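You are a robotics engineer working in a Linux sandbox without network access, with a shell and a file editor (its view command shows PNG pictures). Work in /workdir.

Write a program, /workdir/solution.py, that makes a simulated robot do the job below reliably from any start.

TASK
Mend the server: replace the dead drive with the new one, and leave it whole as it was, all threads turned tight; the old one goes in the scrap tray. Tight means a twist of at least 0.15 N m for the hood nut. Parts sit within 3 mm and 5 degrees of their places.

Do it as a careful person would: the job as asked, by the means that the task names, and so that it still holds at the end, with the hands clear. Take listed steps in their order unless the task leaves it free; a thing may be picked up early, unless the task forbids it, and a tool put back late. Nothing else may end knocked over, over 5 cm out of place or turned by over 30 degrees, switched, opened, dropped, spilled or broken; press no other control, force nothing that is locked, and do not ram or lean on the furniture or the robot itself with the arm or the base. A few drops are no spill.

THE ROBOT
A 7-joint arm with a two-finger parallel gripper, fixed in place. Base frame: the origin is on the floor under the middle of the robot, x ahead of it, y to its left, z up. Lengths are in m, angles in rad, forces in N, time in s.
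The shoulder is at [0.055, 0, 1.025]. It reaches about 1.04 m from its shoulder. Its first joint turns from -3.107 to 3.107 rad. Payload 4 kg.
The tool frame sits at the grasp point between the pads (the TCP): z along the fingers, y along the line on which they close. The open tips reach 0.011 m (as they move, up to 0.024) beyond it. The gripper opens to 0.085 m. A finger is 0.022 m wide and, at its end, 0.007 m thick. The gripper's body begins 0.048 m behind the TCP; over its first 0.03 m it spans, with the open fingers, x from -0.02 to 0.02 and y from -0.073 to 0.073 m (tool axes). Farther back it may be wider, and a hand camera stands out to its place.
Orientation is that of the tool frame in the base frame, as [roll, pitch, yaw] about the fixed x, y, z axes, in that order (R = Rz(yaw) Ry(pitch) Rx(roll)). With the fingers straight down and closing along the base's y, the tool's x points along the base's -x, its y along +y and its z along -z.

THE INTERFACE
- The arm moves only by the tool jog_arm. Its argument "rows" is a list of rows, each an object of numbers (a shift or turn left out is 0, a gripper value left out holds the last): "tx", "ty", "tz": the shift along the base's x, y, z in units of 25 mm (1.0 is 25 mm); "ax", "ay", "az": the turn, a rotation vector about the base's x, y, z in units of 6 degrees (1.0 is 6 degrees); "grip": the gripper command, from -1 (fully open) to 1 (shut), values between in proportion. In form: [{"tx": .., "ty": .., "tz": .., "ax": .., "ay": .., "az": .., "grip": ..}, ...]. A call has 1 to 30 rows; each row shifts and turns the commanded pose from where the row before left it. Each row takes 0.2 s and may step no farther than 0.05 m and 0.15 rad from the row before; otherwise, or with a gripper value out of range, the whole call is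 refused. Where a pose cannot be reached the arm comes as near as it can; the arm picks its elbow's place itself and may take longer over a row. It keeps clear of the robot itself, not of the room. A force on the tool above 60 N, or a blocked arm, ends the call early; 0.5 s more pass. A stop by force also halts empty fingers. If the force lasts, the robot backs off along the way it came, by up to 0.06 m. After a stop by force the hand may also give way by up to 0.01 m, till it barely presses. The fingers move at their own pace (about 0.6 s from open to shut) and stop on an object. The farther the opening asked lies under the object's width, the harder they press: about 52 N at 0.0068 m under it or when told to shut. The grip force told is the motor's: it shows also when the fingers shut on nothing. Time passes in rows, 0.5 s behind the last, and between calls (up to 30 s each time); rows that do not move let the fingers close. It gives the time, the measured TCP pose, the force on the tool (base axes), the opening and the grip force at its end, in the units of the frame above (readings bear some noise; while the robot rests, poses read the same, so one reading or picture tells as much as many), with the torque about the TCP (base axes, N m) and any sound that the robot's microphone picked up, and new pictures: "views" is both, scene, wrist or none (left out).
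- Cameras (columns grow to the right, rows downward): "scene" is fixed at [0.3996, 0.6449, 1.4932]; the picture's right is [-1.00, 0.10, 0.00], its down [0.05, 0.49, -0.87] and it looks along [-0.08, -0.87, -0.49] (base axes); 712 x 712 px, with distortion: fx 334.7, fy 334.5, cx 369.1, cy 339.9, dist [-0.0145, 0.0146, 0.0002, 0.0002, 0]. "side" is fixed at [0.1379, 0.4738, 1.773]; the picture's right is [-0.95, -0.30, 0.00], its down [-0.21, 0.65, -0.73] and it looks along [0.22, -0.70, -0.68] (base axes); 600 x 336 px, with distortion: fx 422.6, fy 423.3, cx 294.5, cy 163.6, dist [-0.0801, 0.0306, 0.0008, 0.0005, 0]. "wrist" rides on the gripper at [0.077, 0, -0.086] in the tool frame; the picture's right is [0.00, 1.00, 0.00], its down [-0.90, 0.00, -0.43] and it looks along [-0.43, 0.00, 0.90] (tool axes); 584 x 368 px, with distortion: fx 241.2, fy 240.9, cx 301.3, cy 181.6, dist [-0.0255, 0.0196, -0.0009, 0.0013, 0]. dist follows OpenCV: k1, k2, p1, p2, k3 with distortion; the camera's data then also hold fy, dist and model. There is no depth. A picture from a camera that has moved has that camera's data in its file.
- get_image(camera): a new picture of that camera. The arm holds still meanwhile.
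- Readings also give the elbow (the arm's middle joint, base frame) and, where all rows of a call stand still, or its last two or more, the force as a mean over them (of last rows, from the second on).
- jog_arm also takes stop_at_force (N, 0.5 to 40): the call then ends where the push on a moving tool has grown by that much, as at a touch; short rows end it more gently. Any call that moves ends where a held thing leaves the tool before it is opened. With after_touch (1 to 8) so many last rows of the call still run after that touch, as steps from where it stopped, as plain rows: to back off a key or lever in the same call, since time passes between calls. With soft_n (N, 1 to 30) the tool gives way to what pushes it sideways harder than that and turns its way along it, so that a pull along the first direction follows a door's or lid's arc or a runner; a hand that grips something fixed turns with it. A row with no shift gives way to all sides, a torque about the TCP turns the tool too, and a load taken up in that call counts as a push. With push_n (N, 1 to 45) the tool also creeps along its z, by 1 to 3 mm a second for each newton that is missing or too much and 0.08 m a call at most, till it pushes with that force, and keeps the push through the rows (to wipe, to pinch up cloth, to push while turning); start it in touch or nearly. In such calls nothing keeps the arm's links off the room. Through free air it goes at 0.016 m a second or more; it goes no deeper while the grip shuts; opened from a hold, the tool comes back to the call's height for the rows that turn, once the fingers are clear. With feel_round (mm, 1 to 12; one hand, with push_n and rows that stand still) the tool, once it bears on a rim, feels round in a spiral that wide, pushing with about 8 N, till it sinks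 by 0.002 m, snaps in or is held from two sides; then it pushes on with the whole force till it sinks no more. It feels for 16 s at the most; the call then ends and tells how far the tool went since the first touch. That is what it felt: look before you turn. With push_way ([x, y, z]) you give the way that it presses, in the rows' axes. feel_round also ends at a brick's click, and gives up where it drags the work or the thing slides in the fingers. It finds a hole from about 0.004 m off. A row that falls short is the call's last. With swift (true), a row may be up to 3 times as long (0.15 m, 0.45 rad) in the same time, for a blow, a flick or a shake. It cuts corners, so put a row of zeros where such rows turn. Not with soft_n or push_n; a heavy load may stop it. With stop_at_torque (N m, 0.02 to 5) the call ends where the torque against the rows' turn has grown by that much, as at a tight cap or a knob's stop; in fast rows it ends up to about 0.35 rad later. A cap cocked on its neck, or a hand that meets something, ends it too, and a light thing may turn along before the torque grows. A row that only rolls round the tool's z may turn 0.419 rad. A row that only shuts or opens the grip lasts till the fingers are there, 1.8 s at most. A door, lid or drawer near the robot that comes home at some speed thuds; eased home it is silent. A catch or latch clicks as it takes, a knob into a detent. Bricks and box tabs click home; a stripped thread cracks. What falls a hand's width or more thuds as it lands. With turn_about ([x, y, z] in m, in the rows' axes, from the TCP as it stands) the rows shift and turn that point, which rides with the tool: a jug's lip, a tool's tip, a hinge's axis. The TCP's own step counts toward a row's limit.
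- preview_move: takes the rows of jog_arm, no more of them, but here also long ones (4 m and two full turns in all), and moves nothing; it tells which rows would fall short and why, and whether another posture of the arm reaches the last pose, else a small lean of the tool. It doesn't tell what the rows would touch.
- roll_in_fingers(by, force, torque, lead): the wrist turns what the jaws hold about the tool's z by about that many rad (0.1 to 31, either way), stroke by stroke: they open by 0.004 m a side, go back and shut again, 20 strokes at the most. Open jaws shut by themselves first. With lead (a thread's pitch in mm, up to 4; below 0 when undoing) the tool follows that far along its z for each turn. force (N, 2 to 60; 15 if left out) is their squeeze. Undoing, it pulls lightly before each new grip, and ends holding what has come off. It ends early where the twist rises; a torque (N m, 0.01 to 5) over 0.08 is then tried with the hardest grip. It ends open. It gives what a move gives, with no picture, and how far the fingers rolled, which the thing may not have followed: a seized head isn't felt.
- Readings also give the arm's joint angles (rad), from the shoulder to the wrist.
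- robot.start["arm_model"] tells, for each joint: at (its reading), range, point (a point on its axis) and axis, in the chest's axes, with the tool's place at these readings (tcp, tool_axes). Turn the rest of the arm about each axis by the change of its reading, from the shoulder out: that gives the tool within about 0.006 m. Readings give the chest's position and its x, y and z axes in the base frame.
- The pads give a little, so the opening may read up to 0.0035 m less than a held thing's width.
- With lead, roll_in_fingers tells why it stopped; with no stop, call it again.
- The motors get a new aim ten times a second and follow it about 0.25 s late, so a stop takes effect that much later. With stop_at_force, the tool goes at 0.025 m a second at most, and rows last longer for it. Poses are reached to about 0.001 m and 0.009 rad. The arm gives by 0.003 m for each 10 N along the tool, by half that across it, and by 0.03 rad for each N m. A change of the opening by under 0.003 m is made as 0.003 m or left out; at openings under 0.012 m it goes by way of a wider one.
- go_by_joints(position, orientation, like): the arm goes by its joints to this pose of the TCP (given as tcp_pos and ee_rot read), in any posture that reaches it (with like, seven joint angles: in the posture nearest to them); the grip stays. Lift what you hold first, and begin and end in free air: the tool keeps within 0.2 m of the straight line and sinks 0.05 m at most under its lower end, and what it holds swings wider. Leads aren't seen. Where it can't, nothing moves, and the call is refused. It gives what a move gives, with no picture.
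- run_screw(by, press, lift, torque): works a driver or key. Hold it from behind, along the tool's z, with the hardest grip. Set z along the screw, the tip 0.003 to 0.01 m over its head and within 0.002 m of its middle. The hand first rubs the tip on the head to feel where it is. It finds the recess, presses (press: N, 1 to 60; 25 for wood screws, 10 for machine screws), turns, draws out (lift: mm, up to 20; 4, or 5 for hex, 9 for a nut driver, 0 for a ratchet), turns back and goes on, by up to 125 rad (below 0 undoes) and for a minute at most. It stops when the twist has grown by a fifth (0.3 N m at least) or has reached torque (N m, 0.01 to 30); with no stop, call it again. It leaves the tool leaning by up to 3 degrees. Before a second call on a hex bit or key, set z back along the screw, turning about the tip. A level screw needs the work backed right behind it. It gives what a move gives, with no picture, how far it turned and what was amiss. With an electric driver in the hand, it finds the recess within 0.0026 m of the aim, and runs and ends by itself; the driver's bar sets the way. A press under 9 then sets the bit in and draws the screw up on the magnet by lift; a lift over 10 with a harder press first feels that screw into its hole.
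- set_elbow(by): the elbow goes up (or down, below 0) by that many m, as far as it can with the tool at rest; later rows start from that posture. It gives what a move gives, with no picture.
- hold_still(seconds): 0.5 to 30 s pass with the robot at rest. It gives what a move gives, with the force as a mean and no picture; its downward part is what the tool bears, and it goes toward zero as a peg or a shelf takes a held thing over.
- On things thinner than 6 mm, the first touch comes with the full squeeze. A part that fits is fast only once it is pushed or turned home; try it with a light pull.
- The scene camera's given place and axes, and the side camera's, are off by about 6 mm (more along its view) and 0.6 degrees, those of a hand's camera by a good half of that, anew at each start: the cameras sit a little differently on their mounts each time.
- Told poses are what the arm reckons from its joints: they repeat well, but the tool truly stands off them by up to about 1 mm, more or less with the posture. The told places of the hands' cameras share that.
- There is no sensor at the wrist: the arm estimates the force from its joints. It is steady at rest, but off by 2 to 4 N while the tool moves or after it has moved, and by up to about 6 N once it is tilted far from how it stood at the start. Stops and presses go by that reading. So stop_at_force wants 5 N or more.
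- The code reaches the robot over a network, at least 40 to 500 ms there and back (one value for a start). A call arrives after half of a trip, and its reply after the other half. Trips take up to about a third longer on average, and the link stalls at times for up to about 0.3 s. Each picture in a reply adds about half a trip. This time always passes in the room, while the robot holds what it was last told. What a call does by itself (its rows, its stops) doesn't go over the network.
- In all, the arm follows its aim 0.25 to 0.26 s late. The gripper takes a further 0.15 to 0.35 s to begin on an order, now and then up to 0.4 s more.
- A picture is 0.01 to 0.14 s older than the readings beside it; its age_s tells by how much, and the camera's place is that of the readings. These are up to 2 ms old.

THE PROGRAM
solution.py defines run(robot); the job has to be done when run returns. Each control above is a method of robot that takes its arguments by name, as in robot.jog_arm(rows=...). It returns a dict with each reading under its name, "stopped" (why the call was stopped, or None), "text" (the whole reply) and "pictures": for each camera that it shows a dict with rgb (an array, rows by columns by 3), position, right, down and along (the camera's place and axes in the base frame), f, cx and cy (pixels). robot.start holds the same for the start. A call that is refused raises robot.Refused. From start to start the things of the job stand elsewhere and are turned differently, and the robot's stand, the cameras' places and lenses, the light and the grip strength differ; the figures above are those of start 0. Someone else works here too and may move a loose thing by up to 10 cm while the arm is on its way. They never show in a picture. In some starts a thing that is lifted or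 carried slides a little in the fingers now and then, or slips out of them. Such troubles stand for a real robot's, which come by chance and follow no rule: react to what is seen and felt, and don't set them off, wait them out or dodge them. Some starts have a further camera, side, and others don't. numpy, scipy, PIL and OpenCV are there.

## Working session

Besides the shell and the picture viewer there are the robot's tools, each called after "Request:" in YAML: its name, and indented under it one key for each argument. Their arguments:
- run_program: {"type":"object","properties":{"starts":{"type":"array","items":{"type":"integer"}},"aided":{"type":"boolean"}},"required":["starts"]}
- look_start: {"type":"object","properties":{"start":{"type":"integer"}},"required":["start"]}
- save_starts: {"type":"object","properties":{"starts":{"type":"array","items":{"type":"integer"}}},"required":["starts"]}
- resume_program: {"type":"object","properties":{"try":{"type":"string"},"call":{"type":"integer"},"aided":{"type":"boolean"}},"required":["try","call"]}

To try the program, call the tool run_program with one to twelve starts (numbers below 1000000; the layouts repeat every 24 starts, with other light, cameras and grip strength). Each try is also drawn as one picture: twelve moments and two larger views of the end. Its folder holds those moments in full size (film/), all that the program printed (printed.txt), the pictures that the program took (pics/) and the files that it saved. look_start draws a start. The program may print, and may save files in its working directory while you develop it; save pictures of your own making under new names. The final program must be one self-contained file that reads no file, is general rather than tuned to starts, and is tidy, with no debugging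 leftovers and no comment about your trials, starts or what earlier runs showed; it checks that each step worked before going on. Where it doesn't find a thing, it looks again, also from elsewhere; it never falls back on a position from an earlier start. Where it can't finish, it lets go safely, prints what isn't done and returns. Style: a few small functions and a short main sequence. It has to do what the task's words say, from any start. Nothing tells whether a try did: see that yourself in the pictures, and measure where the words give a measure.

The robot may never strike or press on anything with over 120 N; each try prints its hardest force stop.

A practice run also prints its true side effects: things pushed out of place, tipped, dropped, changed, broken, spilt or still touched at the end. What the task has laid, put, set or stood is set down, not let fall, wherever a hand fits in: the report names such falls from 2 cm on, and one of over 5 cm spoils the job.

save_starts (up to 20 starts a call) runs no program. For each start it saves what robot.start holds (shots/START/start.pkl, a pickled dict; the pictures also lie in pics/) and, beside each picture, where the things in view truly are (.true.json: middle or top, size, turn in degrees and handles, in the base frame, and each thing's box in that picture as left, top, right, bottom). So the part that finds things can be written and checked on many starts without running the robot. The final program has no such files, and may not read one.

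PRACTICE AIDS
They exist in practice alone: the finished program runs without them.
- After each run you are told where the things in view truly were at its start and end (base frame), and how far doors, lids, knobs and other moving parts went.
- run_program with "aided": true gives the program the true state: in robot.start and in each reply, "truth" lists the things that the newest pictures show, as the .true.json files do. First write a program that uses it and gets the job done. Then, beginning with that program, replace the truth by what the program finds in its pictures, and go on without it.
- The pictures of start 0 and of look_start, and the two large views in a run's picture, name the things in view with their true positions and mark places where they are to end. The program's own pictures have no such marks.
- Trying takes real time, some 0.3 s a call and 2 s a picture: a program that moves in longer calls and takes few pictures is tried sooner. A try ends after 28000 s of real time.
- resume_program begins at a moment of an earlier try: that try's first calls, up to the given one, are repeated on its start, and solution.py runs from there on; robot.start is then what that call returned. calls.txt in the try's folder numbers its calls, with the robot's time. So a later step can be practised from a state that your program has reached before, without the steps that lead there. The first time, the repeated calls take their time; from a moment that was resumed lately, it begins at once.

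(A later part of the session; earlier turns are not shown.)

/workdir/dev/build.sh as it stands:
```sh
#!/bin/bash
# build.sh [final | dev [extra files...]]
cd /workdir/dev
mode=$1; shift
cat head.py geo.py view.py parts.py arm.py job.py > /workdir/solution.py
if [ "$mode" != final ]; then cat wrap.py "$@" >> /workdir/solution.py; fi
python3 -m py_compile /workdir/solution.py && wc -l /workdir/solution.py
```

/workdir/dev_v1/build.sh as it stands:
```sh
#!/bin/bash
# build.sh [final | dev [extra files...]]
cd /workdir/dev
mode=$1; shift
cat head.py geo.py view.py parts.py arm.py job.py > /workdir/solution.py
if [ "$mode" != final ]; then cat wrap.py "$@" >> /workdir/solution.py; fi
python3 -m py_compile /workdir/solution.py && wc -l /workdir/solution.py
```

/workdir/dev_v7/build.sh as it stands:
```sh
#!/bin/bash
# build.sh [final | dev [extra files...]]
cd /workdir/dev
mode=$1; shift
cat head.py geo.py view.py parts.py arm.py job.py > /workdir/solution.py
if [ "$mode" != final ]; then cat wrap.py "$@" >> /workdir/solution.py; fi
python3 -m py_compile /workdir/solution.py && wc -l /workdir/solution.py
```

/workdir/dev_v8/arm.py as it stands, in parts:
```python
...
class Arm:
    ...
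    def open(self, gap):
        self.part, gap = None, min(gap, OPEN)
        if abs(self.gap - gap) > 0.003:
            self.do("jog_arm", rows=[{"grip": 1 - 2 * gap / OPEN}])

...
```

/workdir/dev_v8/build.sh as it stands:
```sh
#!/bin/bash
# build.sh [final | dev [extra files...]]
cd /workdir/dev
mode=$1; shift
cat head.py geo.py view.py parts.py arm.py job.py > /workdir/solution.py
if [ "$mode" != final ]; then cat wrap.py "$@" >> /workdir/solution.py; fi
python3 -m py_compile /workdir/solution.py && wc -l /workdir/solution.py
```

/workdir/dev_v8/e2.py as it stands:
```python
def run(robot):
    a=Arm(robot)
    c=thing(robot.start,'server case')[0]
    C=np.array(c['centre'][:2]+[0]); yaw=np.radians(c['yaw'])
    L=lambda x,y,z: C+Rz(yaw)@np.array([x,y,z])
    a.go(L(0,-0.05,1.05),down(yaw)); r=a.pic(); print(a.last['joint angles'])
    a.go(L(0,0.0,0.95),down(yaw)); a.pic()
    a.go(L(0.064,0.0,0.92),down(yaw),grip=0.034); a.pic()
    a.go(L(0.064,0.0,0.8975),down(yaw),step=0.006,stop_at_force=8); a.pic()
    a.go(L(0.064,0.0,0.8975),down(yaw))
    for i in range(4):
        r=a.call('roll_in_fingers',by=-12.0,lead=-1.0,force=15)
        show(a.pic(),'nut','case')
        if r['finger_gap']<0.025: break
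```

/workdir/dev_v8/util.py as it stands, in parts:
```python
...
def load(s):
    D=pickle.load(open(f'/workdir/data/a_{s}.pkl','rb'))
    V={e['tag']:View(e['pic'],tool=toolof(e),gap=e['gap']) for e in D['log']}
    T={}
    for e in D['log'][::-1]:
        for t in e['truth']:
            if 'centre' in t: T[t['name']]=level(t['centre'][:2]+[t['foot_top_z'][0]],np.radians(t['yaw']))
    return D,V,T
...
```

Request:
run_program:
  starts: [85,88,92,93,94,95,97,99,100,101,103,106]
  aided: true

```text
start 85: the program ran to its end; ended at 1589 s after 574 calls; force stops 0; side effects: none; picture: runs/053_start85/film.png
truly, at the start (base frame, m): server case middle [0.09, -0.632, 0.811], turned -168.0 degrees; server hood middle [0.09, -0.632, 0.856], turned -168.0 degrees; new drive middle [-0.15, -0.55, 0.801], turned 180.0 degrees; hood nut middle [0.153, -0.619, 0.878], turned -168.0 degrees; hood nut middle [0.028, -0.646, 0.878], turned -168.0 degrees; scrap tray top [0.3, -0.56, 0.744], turned 180.0 degrees; spare drive tray middle [-0.15, -0.55, 0.752], turned 180.0 degrees
truly, at the end (base frame, m): server case middle [0.09, -0.633, 0.811], turned -168.0 degrees; server hood middle [0.089, -0.633, 0.856], turned -168.0 degrees; new drive middle [0.078, -0.635, 0.81], turned -168.0 degrees; hood nut middle [0.152, -0.619, 0.878], turned 7.0 degrees; hood nut middle [0.027, -0.647, 0.878], turned -91.0 degrees; dead drive middle [0.3, -0.55, 0.751], turned 89.0 degrees; scrap tray top [0.3, -0.56, 0.744], turned -180.0 degrees; server leaflet middle [0.107, -0.853, 0.873], turned -174.0 degrees; scrap tray middle [0.3, -0.56, 0.757], turned -180.0 degrees; spare drive tray middle [-0.15, -0.55, 0.752], turned -180.0 degrees
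INJECT ('nut', 1) at 0.156
#117 try_best: the nut slipped out of the fingers
INJECT ('nut', 2) at 0.111
#180 try_best: the nut slipped out of the fingers
The server is mended.

start 88: the program ran to its end; ended at 1905 s after 735 calls; force stops 0; side effects: none; picture: runs/053_start88/film.png
truly, at the start (base frame, m): server case middle [0.433, -0.554, 0.811], turned -129.0 degrees; server hood middle [0.433, -0.554, 0.856], turned -129.0 degrees; new drive middle [0.259, -0.661, 0.801], turned -135.0 degrees; hood nut middle [0.473, -0.504, 0.878], turned -129.0 degrees; hood nut middle [0.393, -0.604, 0.878], turned -129.0 degrees; scrap tray top [0.584, -0.35, 0.744], turned -135.0 degrees
truly, at the end (base frame, m): server case middle [0.433, -0.553, 0.811], turned -129.0 degrees; server hood middle [0.433, -0.554, 0.856], turned -129.0 degrees; new drive middle [0.426, -0.563, 0.81], turned -129.0 degrees; hood nut middle [0.393, -0.603, 0.878], turned -6.0 degrees; hood nut middle [0.474, -0.504, 0.878], turned 49.0 degrees; dead drive middle [0.579, -0.342, 0.751], turned 131.0 degrees; scrap tray top [0.585, -0.35, 0.744], turned -135.0 degrees; spare drive tray middle [0.259, -0.661, 0.752], turned -135.0 degrees; server leaflet middle [0.603, -0.739, 0.873], turned -124.0 degrees; scrap tray middle [0.585, -0.35, 0.757], turned -135.0 degrees
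INJECT ('nut', 1) at 0.118
#149 try_best: the nut slipped out of the fingers
INJECT ('nut', 2) at 0.093
#213 try_best: the nut slipped out of the fingers
#506 line_up: the nut lies upside down
The server is mended.

start 92: the program ran to its end; ended at 3650 s after 2317 calls; force stops 0; side effects: array thumb nut1 on the floor; picture: runs/053_start92/film.png
truly, at the start (base frame, m): server case middle [0.186, -0.554, 0.811], turned -168.0 degrees; server hood middle [0.186, -0.554, 0.856], turned -168.0 degrees; new drive middle [0.0, -0.5, 0.801], turned 180.0 degrees; hood nut middle [0.249, -0.54, 0.878], turned -168.0 degrees; hood nut middle [0.124, -0.568, 0.878], turned -168.0 degrees; scrap tray top [0.45, -0.51, 0.744], turned 180.0 degrees
truly, at the end (base frame, m): server case middle [0.187, -0.553, 0.811], turned -168.0 degrees; server hood middle [0.187, -0.552, 0.856], turned -168.0 degrees; new drive middle [0.176, -0.555, 0.81], turned -168.0 degrees; hood nut middle [0.25, -0.54, 0.878], turned -89.0 degrees; hood nut middle [1.539, -0.717, 0.011], turned 147.0 degrees; dead drive middle [0.452, -0.506, 0.751], turned -96.0 degrees; scrap tray top [0.45, -0.51, 0.744], turned -180.0 degrees; scrap tray middle [0.45, -0.51, 0.757], turned -180.0 degrees; server leaflet middle [0.311, -0.803, 0.873], turned -163.0 degrees
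INJECT ('nut', 1) at 0.080
#116 try_best: the nut slipped out of the fingers
INJECT ('nut', 2) at 0.069
#182 try_best: the nut slipped out of the fingers
#558 try_best: the nut slipped out of the fingers
#639 find: the nut is not to be seen
#705 find: the nut is not to be seen
#747 try_best: the hand has no way there
#821 find: the nut is not to be seen
#884 find: the nut is not to be seen
#941 try_best: the hand has no way there
#1003 find: the nut is not to be seen
#1063 find: the nut is not to be seen
#1138 find: the nut is not to be seen
#1138 find_nut: no loose nut is to be seen
#1224 find: the nut is not to be seen
#1284 find: the nut is not to be seen
#1338 try_best: the hand has no way there
#1415 find: the nut is not to be seen
#1475 find: the nut is not to be seen
#1544 try_best: the hand has no way there
#1618 find: the nut is not to be seen
#1681 find: the nut is not to be seen
#1750 try_best: the hand has no way there
#1824 find: the nut is not to be seen
#1887 find: the nut is not to be seen
#1929 try_best: the hand has no way there
#2003 find: the nut is not to be seen
#2069 find: the nut is not to be seen
#2123 try_best: the hand has no way there
#2200 find: the nut is not to be seen
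#2260 find: the nut is not to be seen
#2314 try_best: the hand has no way there
Could not screw the second nut tight: the hand has no way there. Not done: screw the second nut tight, put the server back in its place.

start 93: the program ran to its end; ended at 2257 s after 976 calls; force stops 0; side effects: none; picture: runs/053_start93/film.png
truly, at the start (base frame, m): server case middle [0.568, -0.486, 0.811], turned -133.0 degrees; server hood middle [0.568, -0.486, 0.856], turned -133.0 degrees; new drive middle [0.354, -0.636, 0.801], turned -135.0 degrees; hood nut middle [0.612, -0.439, 0.878], turned -133.0 degrees; hood nut middle [0.524, -0.532, 0.878], turned -133.0 degrees; scrap tray top [0.679, -0.325, 0.744], turned -135.0 degrees
truly, at the end (base frame, m): server case middle [0.568, -0.484, 0.811], turned -134.0 degrees; server hood middle [0.567, -0.485, 0.856], turned -133.0 degrees; new drive middle [0.56, -0.493, 0.81], turned -134.0 degrees; hood nut middle [0.524, -0.531, 0.878], turned 67.0 degrees; hood nut middle [0.612, -0.438, 0.878], turned -104.0 degrees; dead drive middle [0.678, -0.327, 0.751], turned 144.0 degrees; scrap tray top [0.679, -0.325, 0.744], turned -135.0 degrees; scrap tray middle [0.679, -0.325, 0.757], turned -135.0 degrees; server leaflet middle [0.697, -0.675, 0.873], turned -148.0 degrees; spare drive tray middle [0.353, -0.636, 0.752], turned -135.0 degrees
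INJECT ('nut', 1) at 0.087
#147 try_best: the nut slipped out of the fingers
INJECT ('nut', 2) at 0.157
#214 try_best: the nut slipped out of the fingers
#543 line_up: the nut lies upside down
#679 line_up: the nut is no longer where it was seen
#726 line_up: the nut slipped out of the fingers
#765 line_up: the nut lies upside down
#813 try_best: the nut slipped out of the fingers
The server is mended.

start 94: the program ran to its end; ended at 2186 s after 871 calls; force stops 0; side effects: none; picture: runs/053_start94/film.png
truly, at the start (base frame, m): server case middle [0.499, -0.495, 0.811], turned -145.0 degrees; server hood middle [0.499, -0.495, 0.856], turned -145.0 degrees; new drive middle [0.325, -0.598, 0.801], turned -134.0 degrees; hood nut middle [0.551, -0.458, 0.878], turned -145.0 degrees; hood nut middle [0.447, -0.532, 0.878], turned -145.0 degrees; scrap tray top [0.646, -0.283, 0.744], turned -134.0 degrees
truly, at the end (base frame, m): server case middle [0.498, -0.494, 0.811], turned -144.0 degrees; server hood middle [0.497, -0.494, 0.856], turned -145.0 degrees; new drive middle [0.488, -0.501, 0.81], turned -144.0 degrees; hood nut middle [0.446, -0.532, 0.878], turned 90.0 degrees; hood nut middle [0.55, -0.457, 0.879], turned -61.0 degrees; dead drive middle [0.642, -0.276, 0.751], turned -50.0 degrees; scrap tray top [0.646, -0.283, 0.744], turned -134.0 degrees; spare drive tray middle [0.325, -0.598, 0.752], turned -134.0 degrees; server leaflet middle [0.607, -0.709, 0.873], turned -127.0 degrees; scrap tray middle [0.646, -0.283, 0.757], turned -134.0 degrees
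INJECT ('nut', 1) at 0.137
#149 try_best: the nut slipped out of the fingers
INJECT ('nut', 2) at 0.059
#216 try_best: the nut slipped out of the fingers
#511 line_up: the nut lies upside down
#743 find: the nut is not to be seen
The server is mended.

start 95: the program ran to its end; ended at 2253 s after 1000 calls; force stops 0; side effects: array thumb nut0 on the floor; picture: runs/053_start95/film.png
truly, at the start (base frame, m): server case middle [0.475, -0.555, 0.811], turned -137.0 degrees; server hood middle [0.475, -0.555, 0.856], turned -137.0 degrees; new drive middle [0.318, -0.601, 0.801], turned -135.0 degrees; hood nut middle [0.521, -0.511, 0.878], turned -137.0 degrees; hood nut middle [0.428, -0.599, 0.878], turned -137.0 degrees; scrap tray top [0.643, -0.29, 0.744], turned -135.0 degrees
truly, at the end (base frame, m): server case middle [0.44, -0.505, 0.811], turned -139.0 degrees; server hood middle [0.439, -0.506, 0.856], turned -140.0 degrees; new drive middle [0.431, -0.513, 0.81], turned -139.0 degrees; hood nut middle [1.057, -0.78, 0.011], turned 153.0 degrees; hood nut middle [0.488, -0.463, 0.878], turned 55.0 degrees; dead drive middle [0.637, -0.281, 0.751], turned 130.0 degrees; scrap tray top [0.643, -0.29, 0.744], turned -135.0 degrees; spare drive tray middle [0.318, -0.601, 0.752], turned -135.0 degrees; server leaflet middle [0.687, -0.667, 0.873], turned -149.0 degrees; scrap tray middle [0.643, -0.29, 0.757], turned -135.0 degrees
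INJECT ('nut', 1) at 0.129
#149 try_best: the nut slipped out of the fingers
INJECT ('nut', 2) at 0.101
#215 try_best: the nut slipped out of the fingers
#624 find: the nut is not to be seen
#694 find: the nut is not to be seen
#779 find: the nut is not to be seen
#779 find_nut: no loose nut is to be seen
#856 find: the nut is not to be seen
#926 find: the nut is not to be seen
#998 find: the nut is not to be seen
#998 find_nut: no loose nut is to be seen
e "solution.py", line 1737, in run
    setback = attempt(job, step)
  File "solution.py", line 1712, in attempt
    return step()
  File "solution.py", line 1734, in <lambda>
    ("screw the second nut tight", lambda: job.put_nut_on(STUDS[1])),
                                           ~~~~~~~~~~~~~~^^^^^^^^^^
  File "solution.py", line 1876, in g
    r = f(self, *a, **k)
  File "solution.py", line 1561, in put_nut_on
    self.fetch(NUT, self.find_nut())
                    ~~~~~~~~~~~~~^^
  File "solution.py", line 1954, in giving_up
    raise RuntimeError("nut lost")
RuntimeError: nut lost

start 97: the program ran to its end; ended at 2461 s after 1001 calls; force stops 0; side effects: none; picture: runs/053_start97/film.png
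truly, at the start (base frame, m): server case middle [0.39, -0.606, 0.811], turned -127.0 degrees; server hood middle [0.39, -0.606, 0.856], turned -127.0 degrees; new drive middle [0.212, -0.707, 0.801], turned -135.0 degrees; hood nut middle [0.429, -0.555, 0.878], turned -127.0 degrees; hood nut middle [0.351, -0.657, 0.878], turned -127.0 degrees; scrap tray top [0.537, -0.396, 0.744], turned -135.0 degrees
truly, at the end (base frame, m): server case middle [0.389, -0.607, 0.811], turned -128.0 degrees; server hood middle [0.391, -0.607, 0.856], turned -128.0 degrees; new drive middle [0.382, -0.617, 0.81], turned -128.0 degrees; hood nut middle [0.35, -0.658, 0.878], turned 87.0 degrees; hood nut middle [0.429, -0.557, 0.878], turned -63.0 degrees; dead drive middle [0.53, -0.388, 0.751], turned 134.0 degrees; scrap tray top [0.537, -0.396, 0.744], turned -135.0 degrees; server leaflet middle [0.528, -0.792, 0.873], turned -129.0 degrees; spare drive tray middle [0.211, -0.707, 0.752], turned -135.0 degrees; scrap tray middle [0.537, -0.396, 0.757], turned -135.0 degrees
INJECT ('nut', 1) at 0.114
#150 try_best: the nut slipped out of the fingers
INJECT ('nut', 2) at 0.080
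#216 try_best: the nut slipped out of the fingers
#543 line_up: the nut lies upside down
#583 line_up: the nut lies upside down
#794 line_up: the nut lies upside down
#839 take: the fingers missed the nut
The server is mended.

start 99: the program ran to its end; ended at 1769 s after 635 calls; force stops 0; side effects: none; picture: runs/053_start99/film.png
truly, at the start (base frame, m): server case middle [0.476, -0.543, 0.811], turned -123.0 degrees; server hood middle [0.476, -0.543, 0.856], turned -123.0 degrees; new drive middle [0.318, -0.601, 0.801], turned -135.0 degrees; hood nut middle [0.511, -0.49, 0.878], turned -123.0 degrees; hood nut middle [0.44, -0.597, 0.878], turned -123.0 degrees; scrap tray top [0.643, -0.29, 0.744], turned -135.0 degrees
truly, at the end (base frame, m): server case middle [0.476, -0.544, 0.811], turned -123.0 degrees; server hood middle [0.476, -0.543, 0.856], turned -124.0 degrees; new drive middle [0.469, -0.554, 0.81], turned -123.0 degrees; hood nut middle [0.511, -0.49, 0.878], turned -131.0 degrees; hood nut middle [0.441, -0.597, 0.878], turned 142.0 degrees; dead drive middle [0.636, -0.282, 0.751], turned 133.0 degrees; scrap tray top [0.643, -0.29, 0.744], turned -135.0 degrees; spare drive tray middle [0.318, -0.601, 0.752], turned -135.0 degrees; server leaflet middle [0.704, -0.638, 0.873], turned -121.0 degrees; scrap tray middle [0.643, -0.29, 0.757], turned -135.0 degrees
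INJECT ('nut', 1) at 0.061
#150 try_best: the nut slipped out of the fingers
INJECT ('nut', 2) at 0.161
#216 try_best: the nut slipped out of the fingers
The server is mended.

start 100: the program ran to its end; ended at 2334 s after 891 calls; force stops 0; side effects: none; picture: runs/053_start100/film.png
truly, at the start (base frame, m): server case middle [0.2, -0.618, 0.811], turned -168.0 degrees; server hood middle [0.2, -0.618, 0.856], turned -168.0 degrees; new drive middle [-0.05, -0.55, 0.801], turned 180.0 degrees; hood nut middle [0.262, -0.605, 0.878], turned -168.0 degrees; hood nut middle [0.137, -0.632, 0.878], turned -168.0 degrees; scrap tray top [0.4, -0.56, 0.744], turned 180.0 degrees
truly, at the end (base frame, m): server case middle [0.2, -0.618, 0.811], turned -168.0 degrees; server hood middle [0.199, -0.618, 0.856], turned -167.0 degrees; new drive middle [0.188, -0.621, 0.81], turned -168.0 degrees; hood nut middle [0.262, -0.605, 0.878], turned -102.0 degrees; hood nut middle [0.137, -0.631, 0.878], turned -125.0 degrees; dead drive middle [0.4, -0.549, 0.751], turned -91.0 degrees; scrap tray top [0.4, -0.56, 0.744], turned -180.0 degrees; server leaflet middle [0.128, -0.829, 0.873], turned -174.0 degrees; scrap tray middle [0.4, -0.56, 0.757], turned -180.0 degrees; spare drive tray middle [-0.049, -0.549, 0.752], turned -180.0 degrees
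INJECT ('nut', 1) at 0.105
#114 try_best: the nut slipped out of the fingers
INJECT ('nut', 2) at 0.096
#178 try_best: the nut slipped out of the fingers
#348 lift: the new drive slipped out of the fingers
#464 line_up: the hood is no longer where it was seen
#634 line_up: the nut lies upside down
#712 try_best: the nut slipped out of the fingers
#751 line_up: the nut lies upside down
The server is mended.

start 101: the program ran to its end; ended at 1854 s after 731 calls; force stops 0; side effects: none; picture: runs/053_start101/film.png
truly, at the start (base frame, m): server case middle [0.405, -0.596, 0.811], turned -124.0 degrees; server hood middle [0.405, -0.596, 0.856], turned -124.0 degrees; new drive middle [0.212, -0.707, 0.801], turned -135.0 degrees; hood nut middle [0.441, -0.543, 0.878], turned -124.0 degrees; hood nut middle [0.37, -0.649, 0.878], turned -124.0 degrees; scrap tray top [0.537, -0.396, 0.744], turned -135.0 degrees; scrap tray middle [0.537, -0.396, 0.757], turned -135.0 degrees
truly, at the end (base frame, m): server case middle [0.407, -0.595, 0.811], turned -124.0 degrees; server hood middle [0.407, -0.595, 0.856], turned -124.0 degrees; new drive middle [0.4, -0.605, 0.81], turned -124.0 degrees; hood nut middle [0.442, -0.542, 0.878], turned -154.0 degrees; hood nut middle [0.371, -0.649, 0.878], turned -92.0 degrees; dead drive middle [0.531, -0.388, 0.751], turned 133.0 degrees; scrap tray top [0.537, -0.396, 0.744], turned -135.0 degrees; scrap tray middle [0.537, -0.396, 0.757], turned -135.0 degrees; server leaflet middle [0.61, -0.729, 0.873], turned -141.0 degrees; spare drive tray middle [0.212, -0.706, 0.752], turned -135.0 degrees
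INJECT ('nut', 1) at 0.111
#149 try_best: the nut slipped out of the fingers
INJECT ('nut', 2) at 0.080
#215 try_best: the nut slipped out of the fingers
#486 line_up: the hood is no longer where it was seen
The server is mended.

start 103: the program ran to its end; ended at 1786 s after 666 calls; force stops 0; side effects: none; picture: runs/053_start103/film.png
truly, at the start (base frame, m): server case middle [0.406, -0.604, 0.811], turned -124.0 degrees; server hood middle [0.406, -0.604, 0.856], turned -124.0 degrees; new drive middle [0.212, -0.707, 0.801], turned -135.0 degrees; hood nut middle [0.442, -0.551, 0.878], turned -124.0 degrees; hood nut middle [0.37, -0.658, 0.878], turned -124.0 degrees; scrap tray top [0.537, -0.396, 0.744], turned -135.0 degrees
truly, at the end (base frame, m): server case middle [0.407, -0.604, 0.811], turned -124.0 degrees; server hood middle [0.407, -0.605, 0.856], turned -124.0 degrees; new drive middle [0.4, -0.614, 0.81], turned -124.0 degrees; hood nut middle [0.371, -0.657, 0.878], turned 55.0 degrees; hood nut middle [0.443, -0.551, 0.878], turned 175.0 degrees; dead drive middle [0.529, -0.386, 0.751], turned 132.0 degrees; scrap tray top [0.537, -0.396, 0.744], turned -135.0 degrees; spare drive tray middle [0.212, -0.707, 0.752], turned -135.0 degrees; scrap tray middle [0.537, -0.396, 0.757], turned -135.0 degrees; server leaflet middle [0.544, -0.82, 0.873], turned -129.0 degrees
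INJECT ('nut', 1) at 0.118
#148 try_best: the nut slipped out of the fingers
INJECT ('nut', 2) at 0.175
#214 try_best: the nut slipped out of the fingers
The server is mended.

start 106: the program ran to its end; ended at 1783 s after 691 calls; force stops 0; side effects: none; picture: runs/053_start106/film.png
truly, at the start (base frame, m): server case middle [0.151, -0.58, 0.811], turned 174.0 degrees; server hood middle [0.151, -0.58, 0.856], turned 174.0 degrees; new drive middle [-0.008, -0.504, 0.801], turned -179.0 degrees; hood nut middle [0.215, -0.586, 0.878], turned 174.0 degrees; hood nut middle [0.088, -0.574, 0.878], turned 174.0 degrees; scrap tray top [0.442, -0.51, 0.744], turned -179.0 degrees
truly, at the end (base frame, m): server case middle [0.151, -0.58, 0.811], turned 174.0 degrees; server hood middle [0.151, -0.58, 0.856], turned 174.0 degrees; new drive middle [0.139, -0.579, 0.81], turned 174.0 degrees; hood nut middle [0.215, -0.586, 0.878], turned 74.0 degrees; hood nut middle [0.087, -0.574, 0.878], turned -47.0 degrees; dead drive middle [0.444, -0.5, 0.751], turned -96.0 degrees; scrap tray top [0.442, -0.51, 0.744], turned -179.0 degrees; spare drive tray middle [-0.008, -0.503, 0.752], turned -180.0 degrees; server leaflet middle [0.156, -0.784, 0.873], turned 173.0 degrees; scrap tray middle [0.442, -0.51, 0.757], turned -179.0 degrees
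INJECT ('nut', 1) at 0.085
#120 try_best: the nut slipped out of the fingers
INJECT ('nut', 2) at 0.058
#187 try_best: the nut slipped out of the fingers
#484 line_up: the nut lies upside down
The server is mended.
```

```bash
cd /workdir; rm -rf dev_v8; cp -r dev dev_v8; grep "roll_in_fingers by=12" runs/053_start94/log.txt | sed -E 's/^ +//; s/ M\[[^]]*\]//; s/F\[[^]]*\]//; s/roll_in_fingers //; s/lead=0.8 force=15//' | cut -c1-250; grep "< nut_height" runs/053_start94/log.txt | tr -s ' ' | tr '\n' ';'; echo; python3 - <<'E'
import pickle,glob,collections
C=collections.Counter()
for d in sorted(glob.glob('/workdir/runs/053_start*')):
    R=pickle.load(open(d+'/rec.pkl','rb'))
    last=[ (r['stopped'] or '')[:110] for n,k,r in R if n=='roll_in_fingers' and k['by']>0 and r['stopped']]
    C.update(last)
for k,v in C.items(): print(v,k)
E
```

```text
#652 t1541 by=12.0  torque=0.25 p[0.5404, -0.4502, 0.901]  gap 0.0323 gf 0.0 q7 -2.595 fingers rolled: 12.008 | strokes: 5
#654 t1599 by=12.0  torque=0.25 p[0.54, -0.45, 0.8968]  gap 0.0319 gf 0.1 q7 -2.042 fingers rolled: 12.008 | strokes: 5
#656 t1653 by=12.0  torque=0.25 p[0.5395, -0.4508, 0.896]  gap 0.0323 gf 0.1 q7 -1.306 fingers rolled: 8.465 | strokes: 5 | stopped: the twist at the wrist rose to the torque asked for
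#804 t1940 by=12.0  torque=0.25 p[0.4361, -0.5248, 0.9012]  gap 0.0323 gf 0.0 q7 -2.332 fingers rolled: 12.008 | strokes: 5
#806 t1997 by=12.0  torque=0.25 p[0.4355, -0.5247, 0.8972]  gap 0.0319 gf 0.0 q7 -1.794 fingers rolled: 12.008 | strokes: 5
#808 t2061 by=12.0  torque=0.25 p[0.4358, -0.525, 0.8964]  gap 0.0319 gf 0.2 q7 -1.157 fingers rolled: 8.901 | strokes: 7
#810 t2089 by=12.0  torque=0.25 p[0.4358, -0.5251, 0.8972]  gap 0.0323 gf 0.2 q7 -0.75 fingers rolled: 3.334 | strokes: 4 | stopped: the twist at the wrist rose to the torque asked for
 < nut_height 0.0009; < nut_height 0.0004; < nut_height 0.0007; < nut_height -0.0018;
22 the twist at the wrist rose to the torque asked for
```

```bash
cd /workdir && dev/build.sh final; python3 dev/lint.py; wc -l solution.py; grep -n -i -E "truth|pickle|open\(|debug|inject|start [0-9]" solution.py | head -20
```

```text
1741 /workdir/solution.py
undefined set()
unused set()
attr? set()
long [] 1742
1741 solution.py
891:    def open(self, gap):
901:            self.open(max(width, self.gap) + PLAY)
988:            self.arm.open(OPEN)
1256:        self.arm.open(0.036)
1302:        self.arm.open(width + PLAY)
1370:        self.arm.open(self.arm.gap + PLAY)
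1491:            self.arm.open(2 * NUT_RADIUS + PLAY)
1513:            self.arm.open(2 * NUT_RADIUS + PLAY)
1699:        arm.open(0)
```

Request:
run_program:
  starts: [107,108,109,110,111,112,113,114,115,116,117,118]

```text
start 107: the program ran to its end; ended at 1881 s after 600 calls; force stops 0; side effects: none; picture: runs/054_start107/film.png
truly, at the start (base frame, m): server case middle [0.114, -0.592, 0.811], turned 178.0 degrees; server hood middle [0.114, -0.592, 0.856], turned 178.0 degrees; new drive middle [-0.046, -0.554, 0.801], turned -179.0 degrees; hood nut middle [0.178, -0.594, 0.878], turned 178.0 degrees; hood nut middle [0.05, -0.589, 0.878], turned 178.0 degrees; scrap tray top [0.404, -0.559, 0.744], turned -179.0 degrees
truly, at the end (base frame, m): server case middle [0.114, -0.592, 0.811], turned 178.0 degrees; server hood middle [0.113, -0.592, 0.856], turned 178.0 degrees; new drive middle [0.102, -0.591, 0.81], turned 178.0 degrees; hood nut middle [0.178, -0.594, 0.878], turned 86.0 degrees; hood nut middle [0.05, -0.589, 0.878], turned -105.0 degrees; dead drive middle [0.407, -0.547, 0.751], turned -95.0 degrees; scrap tray top [0.404, -0.559, 0.744], turned -179.0 degrees; spare drive tray middle [-0.046, -0.554, 0.752], turned -179.0 degrees; server leaflet middle [0.143, -0.853, 0.873], turned 167.0 degrees; scrap tray middle [0.404, -0.559, 0.757], turned -179.0 degrees
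The server is mended.

start 108: the program ran to its end; ended at 1920 s after 680 calls; force stops 0; side effects: none; picture: runs/054_start108/film.png
truly, at the start (base frame, m): server case middle [0.424, -0.591, 0.811], turned -116.0 degrees; server hood middle [0.424, -0.591, 0.856], turned -116.0 degrees; new drive middle [0.212, -0.707, 0.801], turned -135.0 degrees; hood nut middle [0.452, -0.534, 0.878], turned -116.0 degrees; hood nut middle [0.396, -0.649, 0.878], turned -116.0 degrees; scrap tray top [0.537, -0.396, 0.744], turned -135.0 degrees
truly, at the end (base frame, m): server case middle [0.421, -0.591, 0.811], turned -116.0 degrees; server hood middle [0.421, -0.591, 0.856], turned -116.0 degrees; new drive middle [0.415, -0.602, 0.81], turned -116.0 degrees; hood nut middle [0.392, -0.649, 0.878], turned -5.0 degrees; hood nut middle [0.449, -0.534, 0.878], turned -110.0 degrees; dead drive middle [0.532, -0.388, 0.751], turned 131.0 degrees; scrap tray top [0.537, -0.396, 0.744], turned -135.0 degrees; scrap tray middle [0.537, -0.396, 0.757], turned -135.0 degrees; server leaflet middle [0.637, -0.692, 0.873], turned -140.0 degrees; spare drive tray middle [0.212, -0.707, 0.752], turned -135.0 degrees
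The server is mended.

start 109: the program ran to its end; ended at 1640 s after 536 calls; force stops 0; side effects: none; picture: runs/054_start109/film.png
truly, at the start (base frame, m): server case middle [0.09, -0.632, 0.811], turned -168.0 degrees; server hood middle [0.09, -0.632, 0.856], turned -168.0 degrees; new drive middle [-0.15, -0.55, 0.801], turned 180.0 degrees; hood nut middle [0.153, -0.619, 0.878], turned -168.0 degrees; hood nut middle [0.028, -0.646, 0.878], turned -168.0 degrees; scrap tray top [0.3, -0.56, 0.744], turned 180.0 degrees
truly, at the end (base frame, m): server case middle [0.09, -0.632, 0.811], turned -168.0 degrees; server hood middle [0.09, -0.632, 0.856], turned -167.0 degrees; new drive middle [0.078, -0.635, 0.81], turned -168.0 degrees; hood nut middle [0.028, -0.646, 0.878], turned -98.0 degrees; hood nut middle [0.153, -0.619, 0.878], turned -148.0 degrees; dead drive middle [0.301, -0.55, 0.751], turned 88.0 degrees; scrap tray top [0.3, -0.56, 0.744], turned -180.0 degrees; server leaflet middle [0.107, -0.853, 0.873], turned -174.0 degrees; scrap tray middle [0.3, -0.56, 0.757], turned -180.0 degrees; spare drive tray middle [-0.15, -0.55, 0.752], turned -180.0 degrees
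The server is mended.

start 110: the program ran to its end; ended at 2241 s after 849 calls; force stops 0; side effects: none; picture: runs/054_start110/film.png
truly, at the start (base frame, m): server case middle [0.421, 0.535, 0.811], turned 0.0 degrees; server hood middle [0.421, 0.535, 0.856], turned 0.0 degrees; new drive middle [0.631, 0.556, 0.801], turned 0.0 degrees; hood nut middle [0.357, 0.535, 0.878], turned 0.0 degrees; hood nut middle [0.485, 0.535, 0.878], turned 0.0 degrees; scrap tray top [0.181, 0.564, 0.744], turned 0.0 degrees; scrap tray middle [0.181, 0.564, 0.757], turned 0.0 degrees
truly, at the end (base frame, m): server case middle [0.421, 0.534, 0.811], turned 0.0 degrees; server hood middle [0.421, 0.535, 0.856], turned 0.0 degrees; new drive middle [0.433, 0.534, 0.81], turned 0.0 degrees; hood nut middle [0.485, 0.534, 0.878], turned 169.0 degrees; hood nut middle [0.357, 0.535, 0.878], turned 151.0 degrees; dead drive middle [0.181, 0.553, 0.751], turned -90.0 degrees; scrap tray top [0.181, 0.565, 0.744], turned 0.0 degrees; scrap tray middle [0.181, 0.565, 0.757], turned 0.0 degrees; spare drive tray middle [0.63, 0.554, 0.752], turned 0.0 degrees; server leaflet middle [0.465, 0.864, 0.873], turned 12.0 degrees
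The server is mended.

start 111: the program ran to its end; ended at 1751 s after 599 calls; force stops 0; side effects: none; picture: runs/054_start111/film.png
truly, at the start (base frame, m): server case middle [0.405, -0.576, 0.811], turned -139.0 degrees; server hood middle [0.405, -0.576, 0.856], turned -139.0 degrees; new drive middle [0.177, -0.672, 0.801], turned -135.0 degrees; hood nut middle [0.453, -0.534, 0.878], turned -139.0 degrees; hood nut middle [0.356, -0.618, 0.878], turned -139.0 degrees; scrap tray top [0.502, -0.361, 0.744], turned -135.0 degrees; scrap tray middle [0.502, -0.361, 0.757], turned -135.0 degrees
truly, at the end (base frame, m): server case middle [0.402, -0.577, 0.811], turned -140.0 degrees; server hood middle [0.403, -0.577, 0.856], turned -139.0 degrees; new drive middle [0.393, -0.585, 0.81], turned -140.0 degrees; hood nut middle [0.354, -0.619, 0.878], turned -38.0 degrees; hood nut middle [0.451, -0.536, 0.878], turned -167.0 degrees; dead drive middle [0.496, -0.354, 0.751], turned 134.0 degrees; scrap tray top [0.502, -0.361, 0.744], turned -135.0 degrees; server leaflet middle [0.545, -0.685, 0.873], turned -136.0 degrees; scrap tray middle [0.502, -0.361, 0.757], turned -135.0 degrees; spare drive tray middle [0.177, -0.672, 0.752], turned -135.0 degrees
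The server is mended.

start 112: the program ran to its end; ended at 1781 s after 589 calls; force stops 0; side effects: none; picture: runs/054_start112/film.png
truly, at the start (base frame, m): server case middle [0.433, -0.554, 0.811], turned -129.0 degrees; server hood middle [0.433, -0.554, 0.856], turned -129.0 degrees; new drive middle [0.259, -0.661, 0.801], turned -135.0 degrees; hood nut middle [0.473, -0.504, 0.878], turned -129.0 degrees; hood nut middle [0.393, -0.604, 0.878], turned -129.0 degrees; scrap tray top [0.584, -0.35, 0.744], turned -135.0 degrees; scrap tray middle [0.584, -0.35, 0.757], turned -135.0 degrees
truly, at the end (base frame, m): server case middle [0.432, -0.554, 0.811], turned -129.0 degrees; server hood middle [0.433, -0.555, 0.856], turned -129.0 degrees; new drive middle [0.425, -0.564, 0.81], turned -129.0 degrees; hood nut middle [0.392, -0.604, 0.878], turned 41.0 degrees; hood nut middle [0.472, -0.505, 0.878], turned 85.0 degrees; dead drive middle [0.579, -0.342, 0.751], turned 130.0 degrees; scrap tray top [0.584, -0.35, 0.744], turned -135.0 degrees; spare drive tray middle [0.259, -0.661, 0.752], turned -135.0 degrees; server leaflet middle [0.603, -0.739, 0.873], turned -124.0 degrees; scrap tray middle [0.584, -0.35, 0.757], turned -135.0 degrees
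The server is mended.

start 113: the program ran to its end; ended at 1853 s after 577 calls; force stops 0; side effects: none; picture: runs/054_start113/film.png
truly, at the start (base frame, m): server case middle [0.214, -0.568, 0.811], turned 153.0 degrees; server hood middle [0.214, -0.568, 0.856], turned 153.0 degrees; new drive middle [0.0, -0.5, 0.801], turned 180.0 degrees; hood nut middle [0.271, -0.596, 0.878], turned 153.0 degrees; hood nut middle [0.157, -0.539, 0.878], turned 153.0 degrees; scrap tray top [0.45, -0.51, 0.744], turned 180.0 degrees; scrap tray middle [0.45, -0.51, 0.757], turned 180.0 degrees
truly, at the end (base frame, m): server case middle [0.213, -0.567, 0.811], turned 153.0 degrees; server hood middle [0.213, -0.567, 0.856], turned 152.0 degrees; new drive middle [0.203, -0.562, 0.81], turned 153.0 degrees; hood nut middle [0.271, -0.596, 0.878], turned -175.0 degrees; hood nut middle [0.156, -0.539, 0.878], turned -168.0 degrees; dead drive middle [0.451, -0.498, 0.751], turned -93.0 degrees; scrap tray top [0.45, -0.51, 0.744], turned 180.0 degrees; spare drive tray middle [0.0, -0.5, 0.752], turned 180.0 degrees; server leaflet middle [0.187, -0.814, 0.873], turned 175.0 degrees; scrap tray middle [0.45, -0.51, 0.757], turned 180.0 degrees
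The server is mended.

start 114: the program ran to its end; ended at 1559 s after 538 calls; force stops 0; side effects: none; picture: runs/054_start114/film.png
truly, at the start (base frame, m): server case middle [0.201, -0.573, 0.811], turned 162.0 degrees; server hood middle [0.201, -0.573, 0.856], turned 162.0 degrees; new drive middle [0.0, -0.5, 0.801], turned 180.0 degrees; hood nut middle [0.262, -0.593, 0.878], turned 162.0 degrees; hood nut middle [0.14, -0.554, 0.878], turned 162.0 degrees; scrap tray top [0.45, -0.51, 0.744], turned 180.0 degrees; spare drive tray middle [0.0, -0.5, 0.752], turned 180.0 degrees
truly, at the end (base frame, m): server case middle [0.201, -0.573, 0.811], turned 162.0 degrees; server hood middle [0.201, -0.573, 0.856], turned 162.0 degrees; new drive middle [0.19, -0.569, 0.81], turned 162.0 degrees; hood nut middle [0.14, -0.553, 0.878], turned 131.0 degrees; hood nut middle [0.262, -0.593, 0.878], turned 130.0 degrees; dead drive middle [0.451, -0.5, 0.751], turned -92.0 degrees; scrap tray top [0.45, -0.51, 0.744], turned -180.0 degrees; spare drive tray middle [0.0, -0.5, 0.752], turned 180.0 degrees; server leaflet middle [0.231, -0.804, 0.873], turned 173.0 degrees; scrap tray middle [0.45, -0.51, 0.757], turned -180.0 degrees
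The server is mended.

start 115: the program ran to its end; ended at 1562 s after 538 calls; force stops 0; side effects: none; picture: runs/054_start115/film.png
truly, at the start (base frame, m): server case middle [0.233, -0.558, 0.811], turned -178.0 degrees; server hood middle [0.233, -0.558, 0.856], turned -178.0 degrees; new drive middle [0.0, -0.5, 0.801], turned 180.0 degrees; hood nut middle [0.297, -0.555, 0.878], turned -178.0 degrees; hood nut middle [0.169, -0.56, 0.878], turned -178.0 degrees; scrap tray top [0.45, -0.51, 0.744], turned 180.0 degrees; scrap tray middle [0.45, -0.51, 0.757], turned 180.0 degrees
truly, at the end (base frame, m): server case middle [0.233, -0.558, 0.811], turned -178.0 degrees; server hood middle [0.233, -0.558, 0.856], turned -179.0 degrees; new drive middle [0.221, -0.558, 0.81], turned -178.0 degrees; hood nut middle [0.297, -0.555, 0.878], turned -37.0 degrees; hood nut middle [0.169, -0.56, 0.878], turned -25.0 degrees; dead drive middle [0.453, -0.5, 0.751], turned -97.0 degrees; scrap tray top [0.45, -0.51, 0.744], turned 180.0 degrees; server leaflet middle [0.138, -0.784, 0.873], turned 180.0 degrees; spare drive tray middle [0.0, -0.5, 0.752], turned 180.0 degrees; scrap tray middle [0.45, -0.51, 0.757], turned 180.0 degrees
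The server is mended.

start 116: the program ran to its end; ended at 1856 s after 685 calls; force stops 0; side effects: none; picture: runs/054_start116/film.png
truly, at the start (base frame, m): server case middle [0.186, -0.554, 0.811], turned -168.0 degrees; server hood middle [0.186, -0.554, 0.856], turned -168.0 degrees; new drive middle [0.0, -0.5, 0.801], turned 180.0 degrees; hood nut middle [0.249, -0.54, 0.878], turned -168.0 degrees; hood nut middle [0.124, -0.568, 0.878], turned -168.0 degrees; scrap tray top [0.45, -0.51, 0.744], turned 180.0 degrees; spare drive tray middle [0.0, -0.5, 0.752], turned 180.0 degrees
truly, at the end (base frame, m): server case middle [0.187, -0.552, 0.811], turned -167.0 degrees; server hood middle [0.187, -0.552, 0.856], turned -167.0 degrees; new drive middle [0.175, -0.555, 0.81], turned -167.0 degrees; hood nut middle [0.124, -0.567, 0.878], turned 138.0 degrees; hood nut middle [0.249, -0.538, 0.878], turned -105.0 degrees; dead drive middle [0.452, -0.501, 0.751], turned -95.0 degrees; scrap tray top [0.45, -0.51, 0.744], turned 180.0 degrees; spare drive tray middle [0.0, -0.5, 0.752], turned 180.0 degrees; server leaflet middle [0.311, -0.803, 0.873], turned -163.0 degrees; scrap tray middle [0.45, -0.51, 0.757], turned 180.0 degrees
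The server is mended.

start 117: the program ran to its end; ended at 1854 s after 665 calls; force stops 0; side effects: none; picture: runs/054_start117/film.png
truly, at the start (base frame, m): server case middle [0.568, -0.486, 0.811], turned -133.0 degrees; server hood middle [0.568, -0.486, 0.856], turned -133.0 degrees; new drive middle [0.354, -0.636, 0.801], turned -135.0 degrees; hood nut middle [0.612, -0.439, 0.878], turned -133.0 degrees; hood nut middle [0.524, -0.532, 0.878], turned -133.0 degrees; scrap tray top [0.679, -0.325, 0.744], turned -135.0 degrees
truly, at the end (base frame, m): server case middle [0.568, -0.484, 0.811], turned -133.0 degrees; server hood middle [0.568, -0.484, 0.856], turned -133.0 degrees; new drive middle [0.56, -0.493, 0.81], turned -133.0 degrees; hood nut middle [0.612, -0.437, 0.878], turned -148.0 degrees; hood nut middle [0.525, -0.531, 0.878], turned 138.0 degrees; dead drive middle [0.672, -0.318, 0.751], turned 134.0 degrees; scrap tray top [0.679, -0.325, 0.744], turned -135.0 degrees; scrap tray middle [0.679, -0.325, 0.757], turned -135.0 degrees; server leaflet middle [0.697, -0.675, 0.873], turned -148.0 degrees; spare drive tray middle [0.353, -0.636, 0.752], turned -135.0 degrees
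The server is mended.

start 118: the program ran to its end; ended at 1754 s after 629 calls; force stops 0; side effects: none; picture: runs/054_start118/film.png
truly, at the start (base frame, m): server case middle [0.499, -0.495, 0.811], turned -145.0 degrees; server hood middle [0.499, -0.495, 0.856], turned -145.0 degrees; new drive middle [0.325, -0.598, 0.801], turned -134.0 degrees; hood nut middle [0.551, -0.458, 0.878], turned -145.0 degrees; hood nut middle [0.447, -0.532, 0.878], turned -145.0 degrees; scrap tray top [0.646, -0.283, 0.744], turned -134.0 degrees
truly, at the end (base frame, m): server case middle [0.499, -0.493, 0.811], turned -145.0 degrees; server hood middle [0.499, -0.495, 0.856], turned -145.0 degrees; new drive middle [0.489, -0.5, 0.81], turned -145.0 degrees; hood nut middle [0.551, -0.456, 0.878], turned -16.0 degrees; hood nut middle [0.447, -0.53, 0.878], turned -152.0 degrees; dead drive middle [0.64, -0.276, 0.751], turned -46.0 degrees; scrap tray top [0.646, -0.283, 0.744], turned -134.0 degrees; spare drive tray middle [0.325, -0.598, 0.752], turned -134.0 degrees; server leaflet middle [0.607, -0.709, 0.873], turned -127.0 degrees; scrap tray middle [0.646, -0.283, 0.757], turned -134.0 degrees
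The server is mended.
```

```bash
cd /workdir && ls runs/054_start107 runs/054_start107/film | head -40; head -5 runs/054_start107/calls.txt | cut -c1-250; for s in $(seq 107 118); do echo "== $s"; cat runs/054_start$s/printed.txt | head; done; grep -c . runs/054_start110/calls.txt; grep -i -E "thud|left the|slid|crack" runs/054_start1*/calls.txt | head
```

```text
runs/054_start107:
calls.txt
film
film.png
pics
printed.txt
solution.py

runs/054_start107/film:
00_0s.png
01_26s.png
02_74s.png
03_97s.png
04_123s.png
05_358s.png
06_448s.png
07_760s.png
08_940s.png
09_1157s.png
10_1715s.png
11_1881s.png
1 0.2 s preview_move
2 7.0 s jog_arm
3 9.0 s jog_arm
4 9.2 s get_image
5 11.5 s preview_move
== 107
The server is mended.
== 108
The server is mended.
== 109
The server is mended.
== 110
The server is mended.
== 111
The server is mended.
== 112
The server is mended.
== 113
The server is mended.
== 114
The server is mended.
== 115
The server is mended.
== 116
The server is mended.
== 117
The server is mended.
== 118
The server is mended.
849
```

View /workdir/runs/054_start110/film.png

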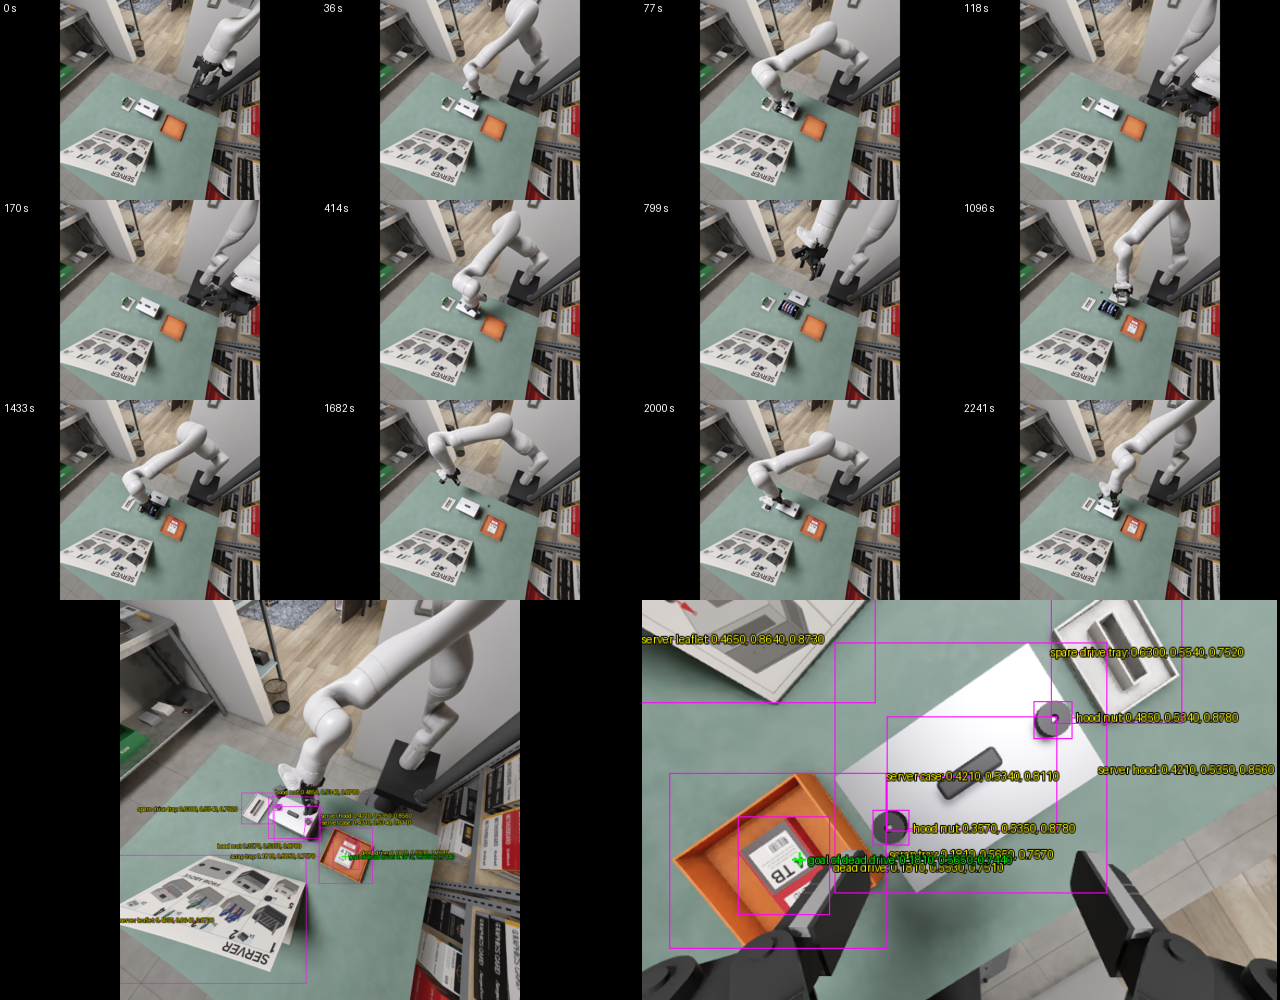

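```bash
cd /workdir && rm -f pics/a.jpg && python3 - <<'E'
from PIL import Image, ImageDraw
W,H=424,268
m=Image.new('RGB',(W*3,H*4))
for i,s in enumerate(range(107,119)):
    im=Image.open(f'runs/054_start{s}/film.png').convert('RGB').crop((642,600,1278,1000)).resize((W,H))
    ImageDraw.Draw(im).text((4,4),str(s),fill=(255,0,0))
    m.paste(im,((i%3)*W,(i//3)*H))
m.save('pics/a.jpg',quality=88)
E
cmp solution.py runs/054_start118/solution.py && echo same; ls runs/054_start110/pics | wc -l; ls runs/054_start110/pics | head -5
```

```text
same
376
000_scene.json
000_scene.png
000_side.json
000_side.png
000_wrist.json
```

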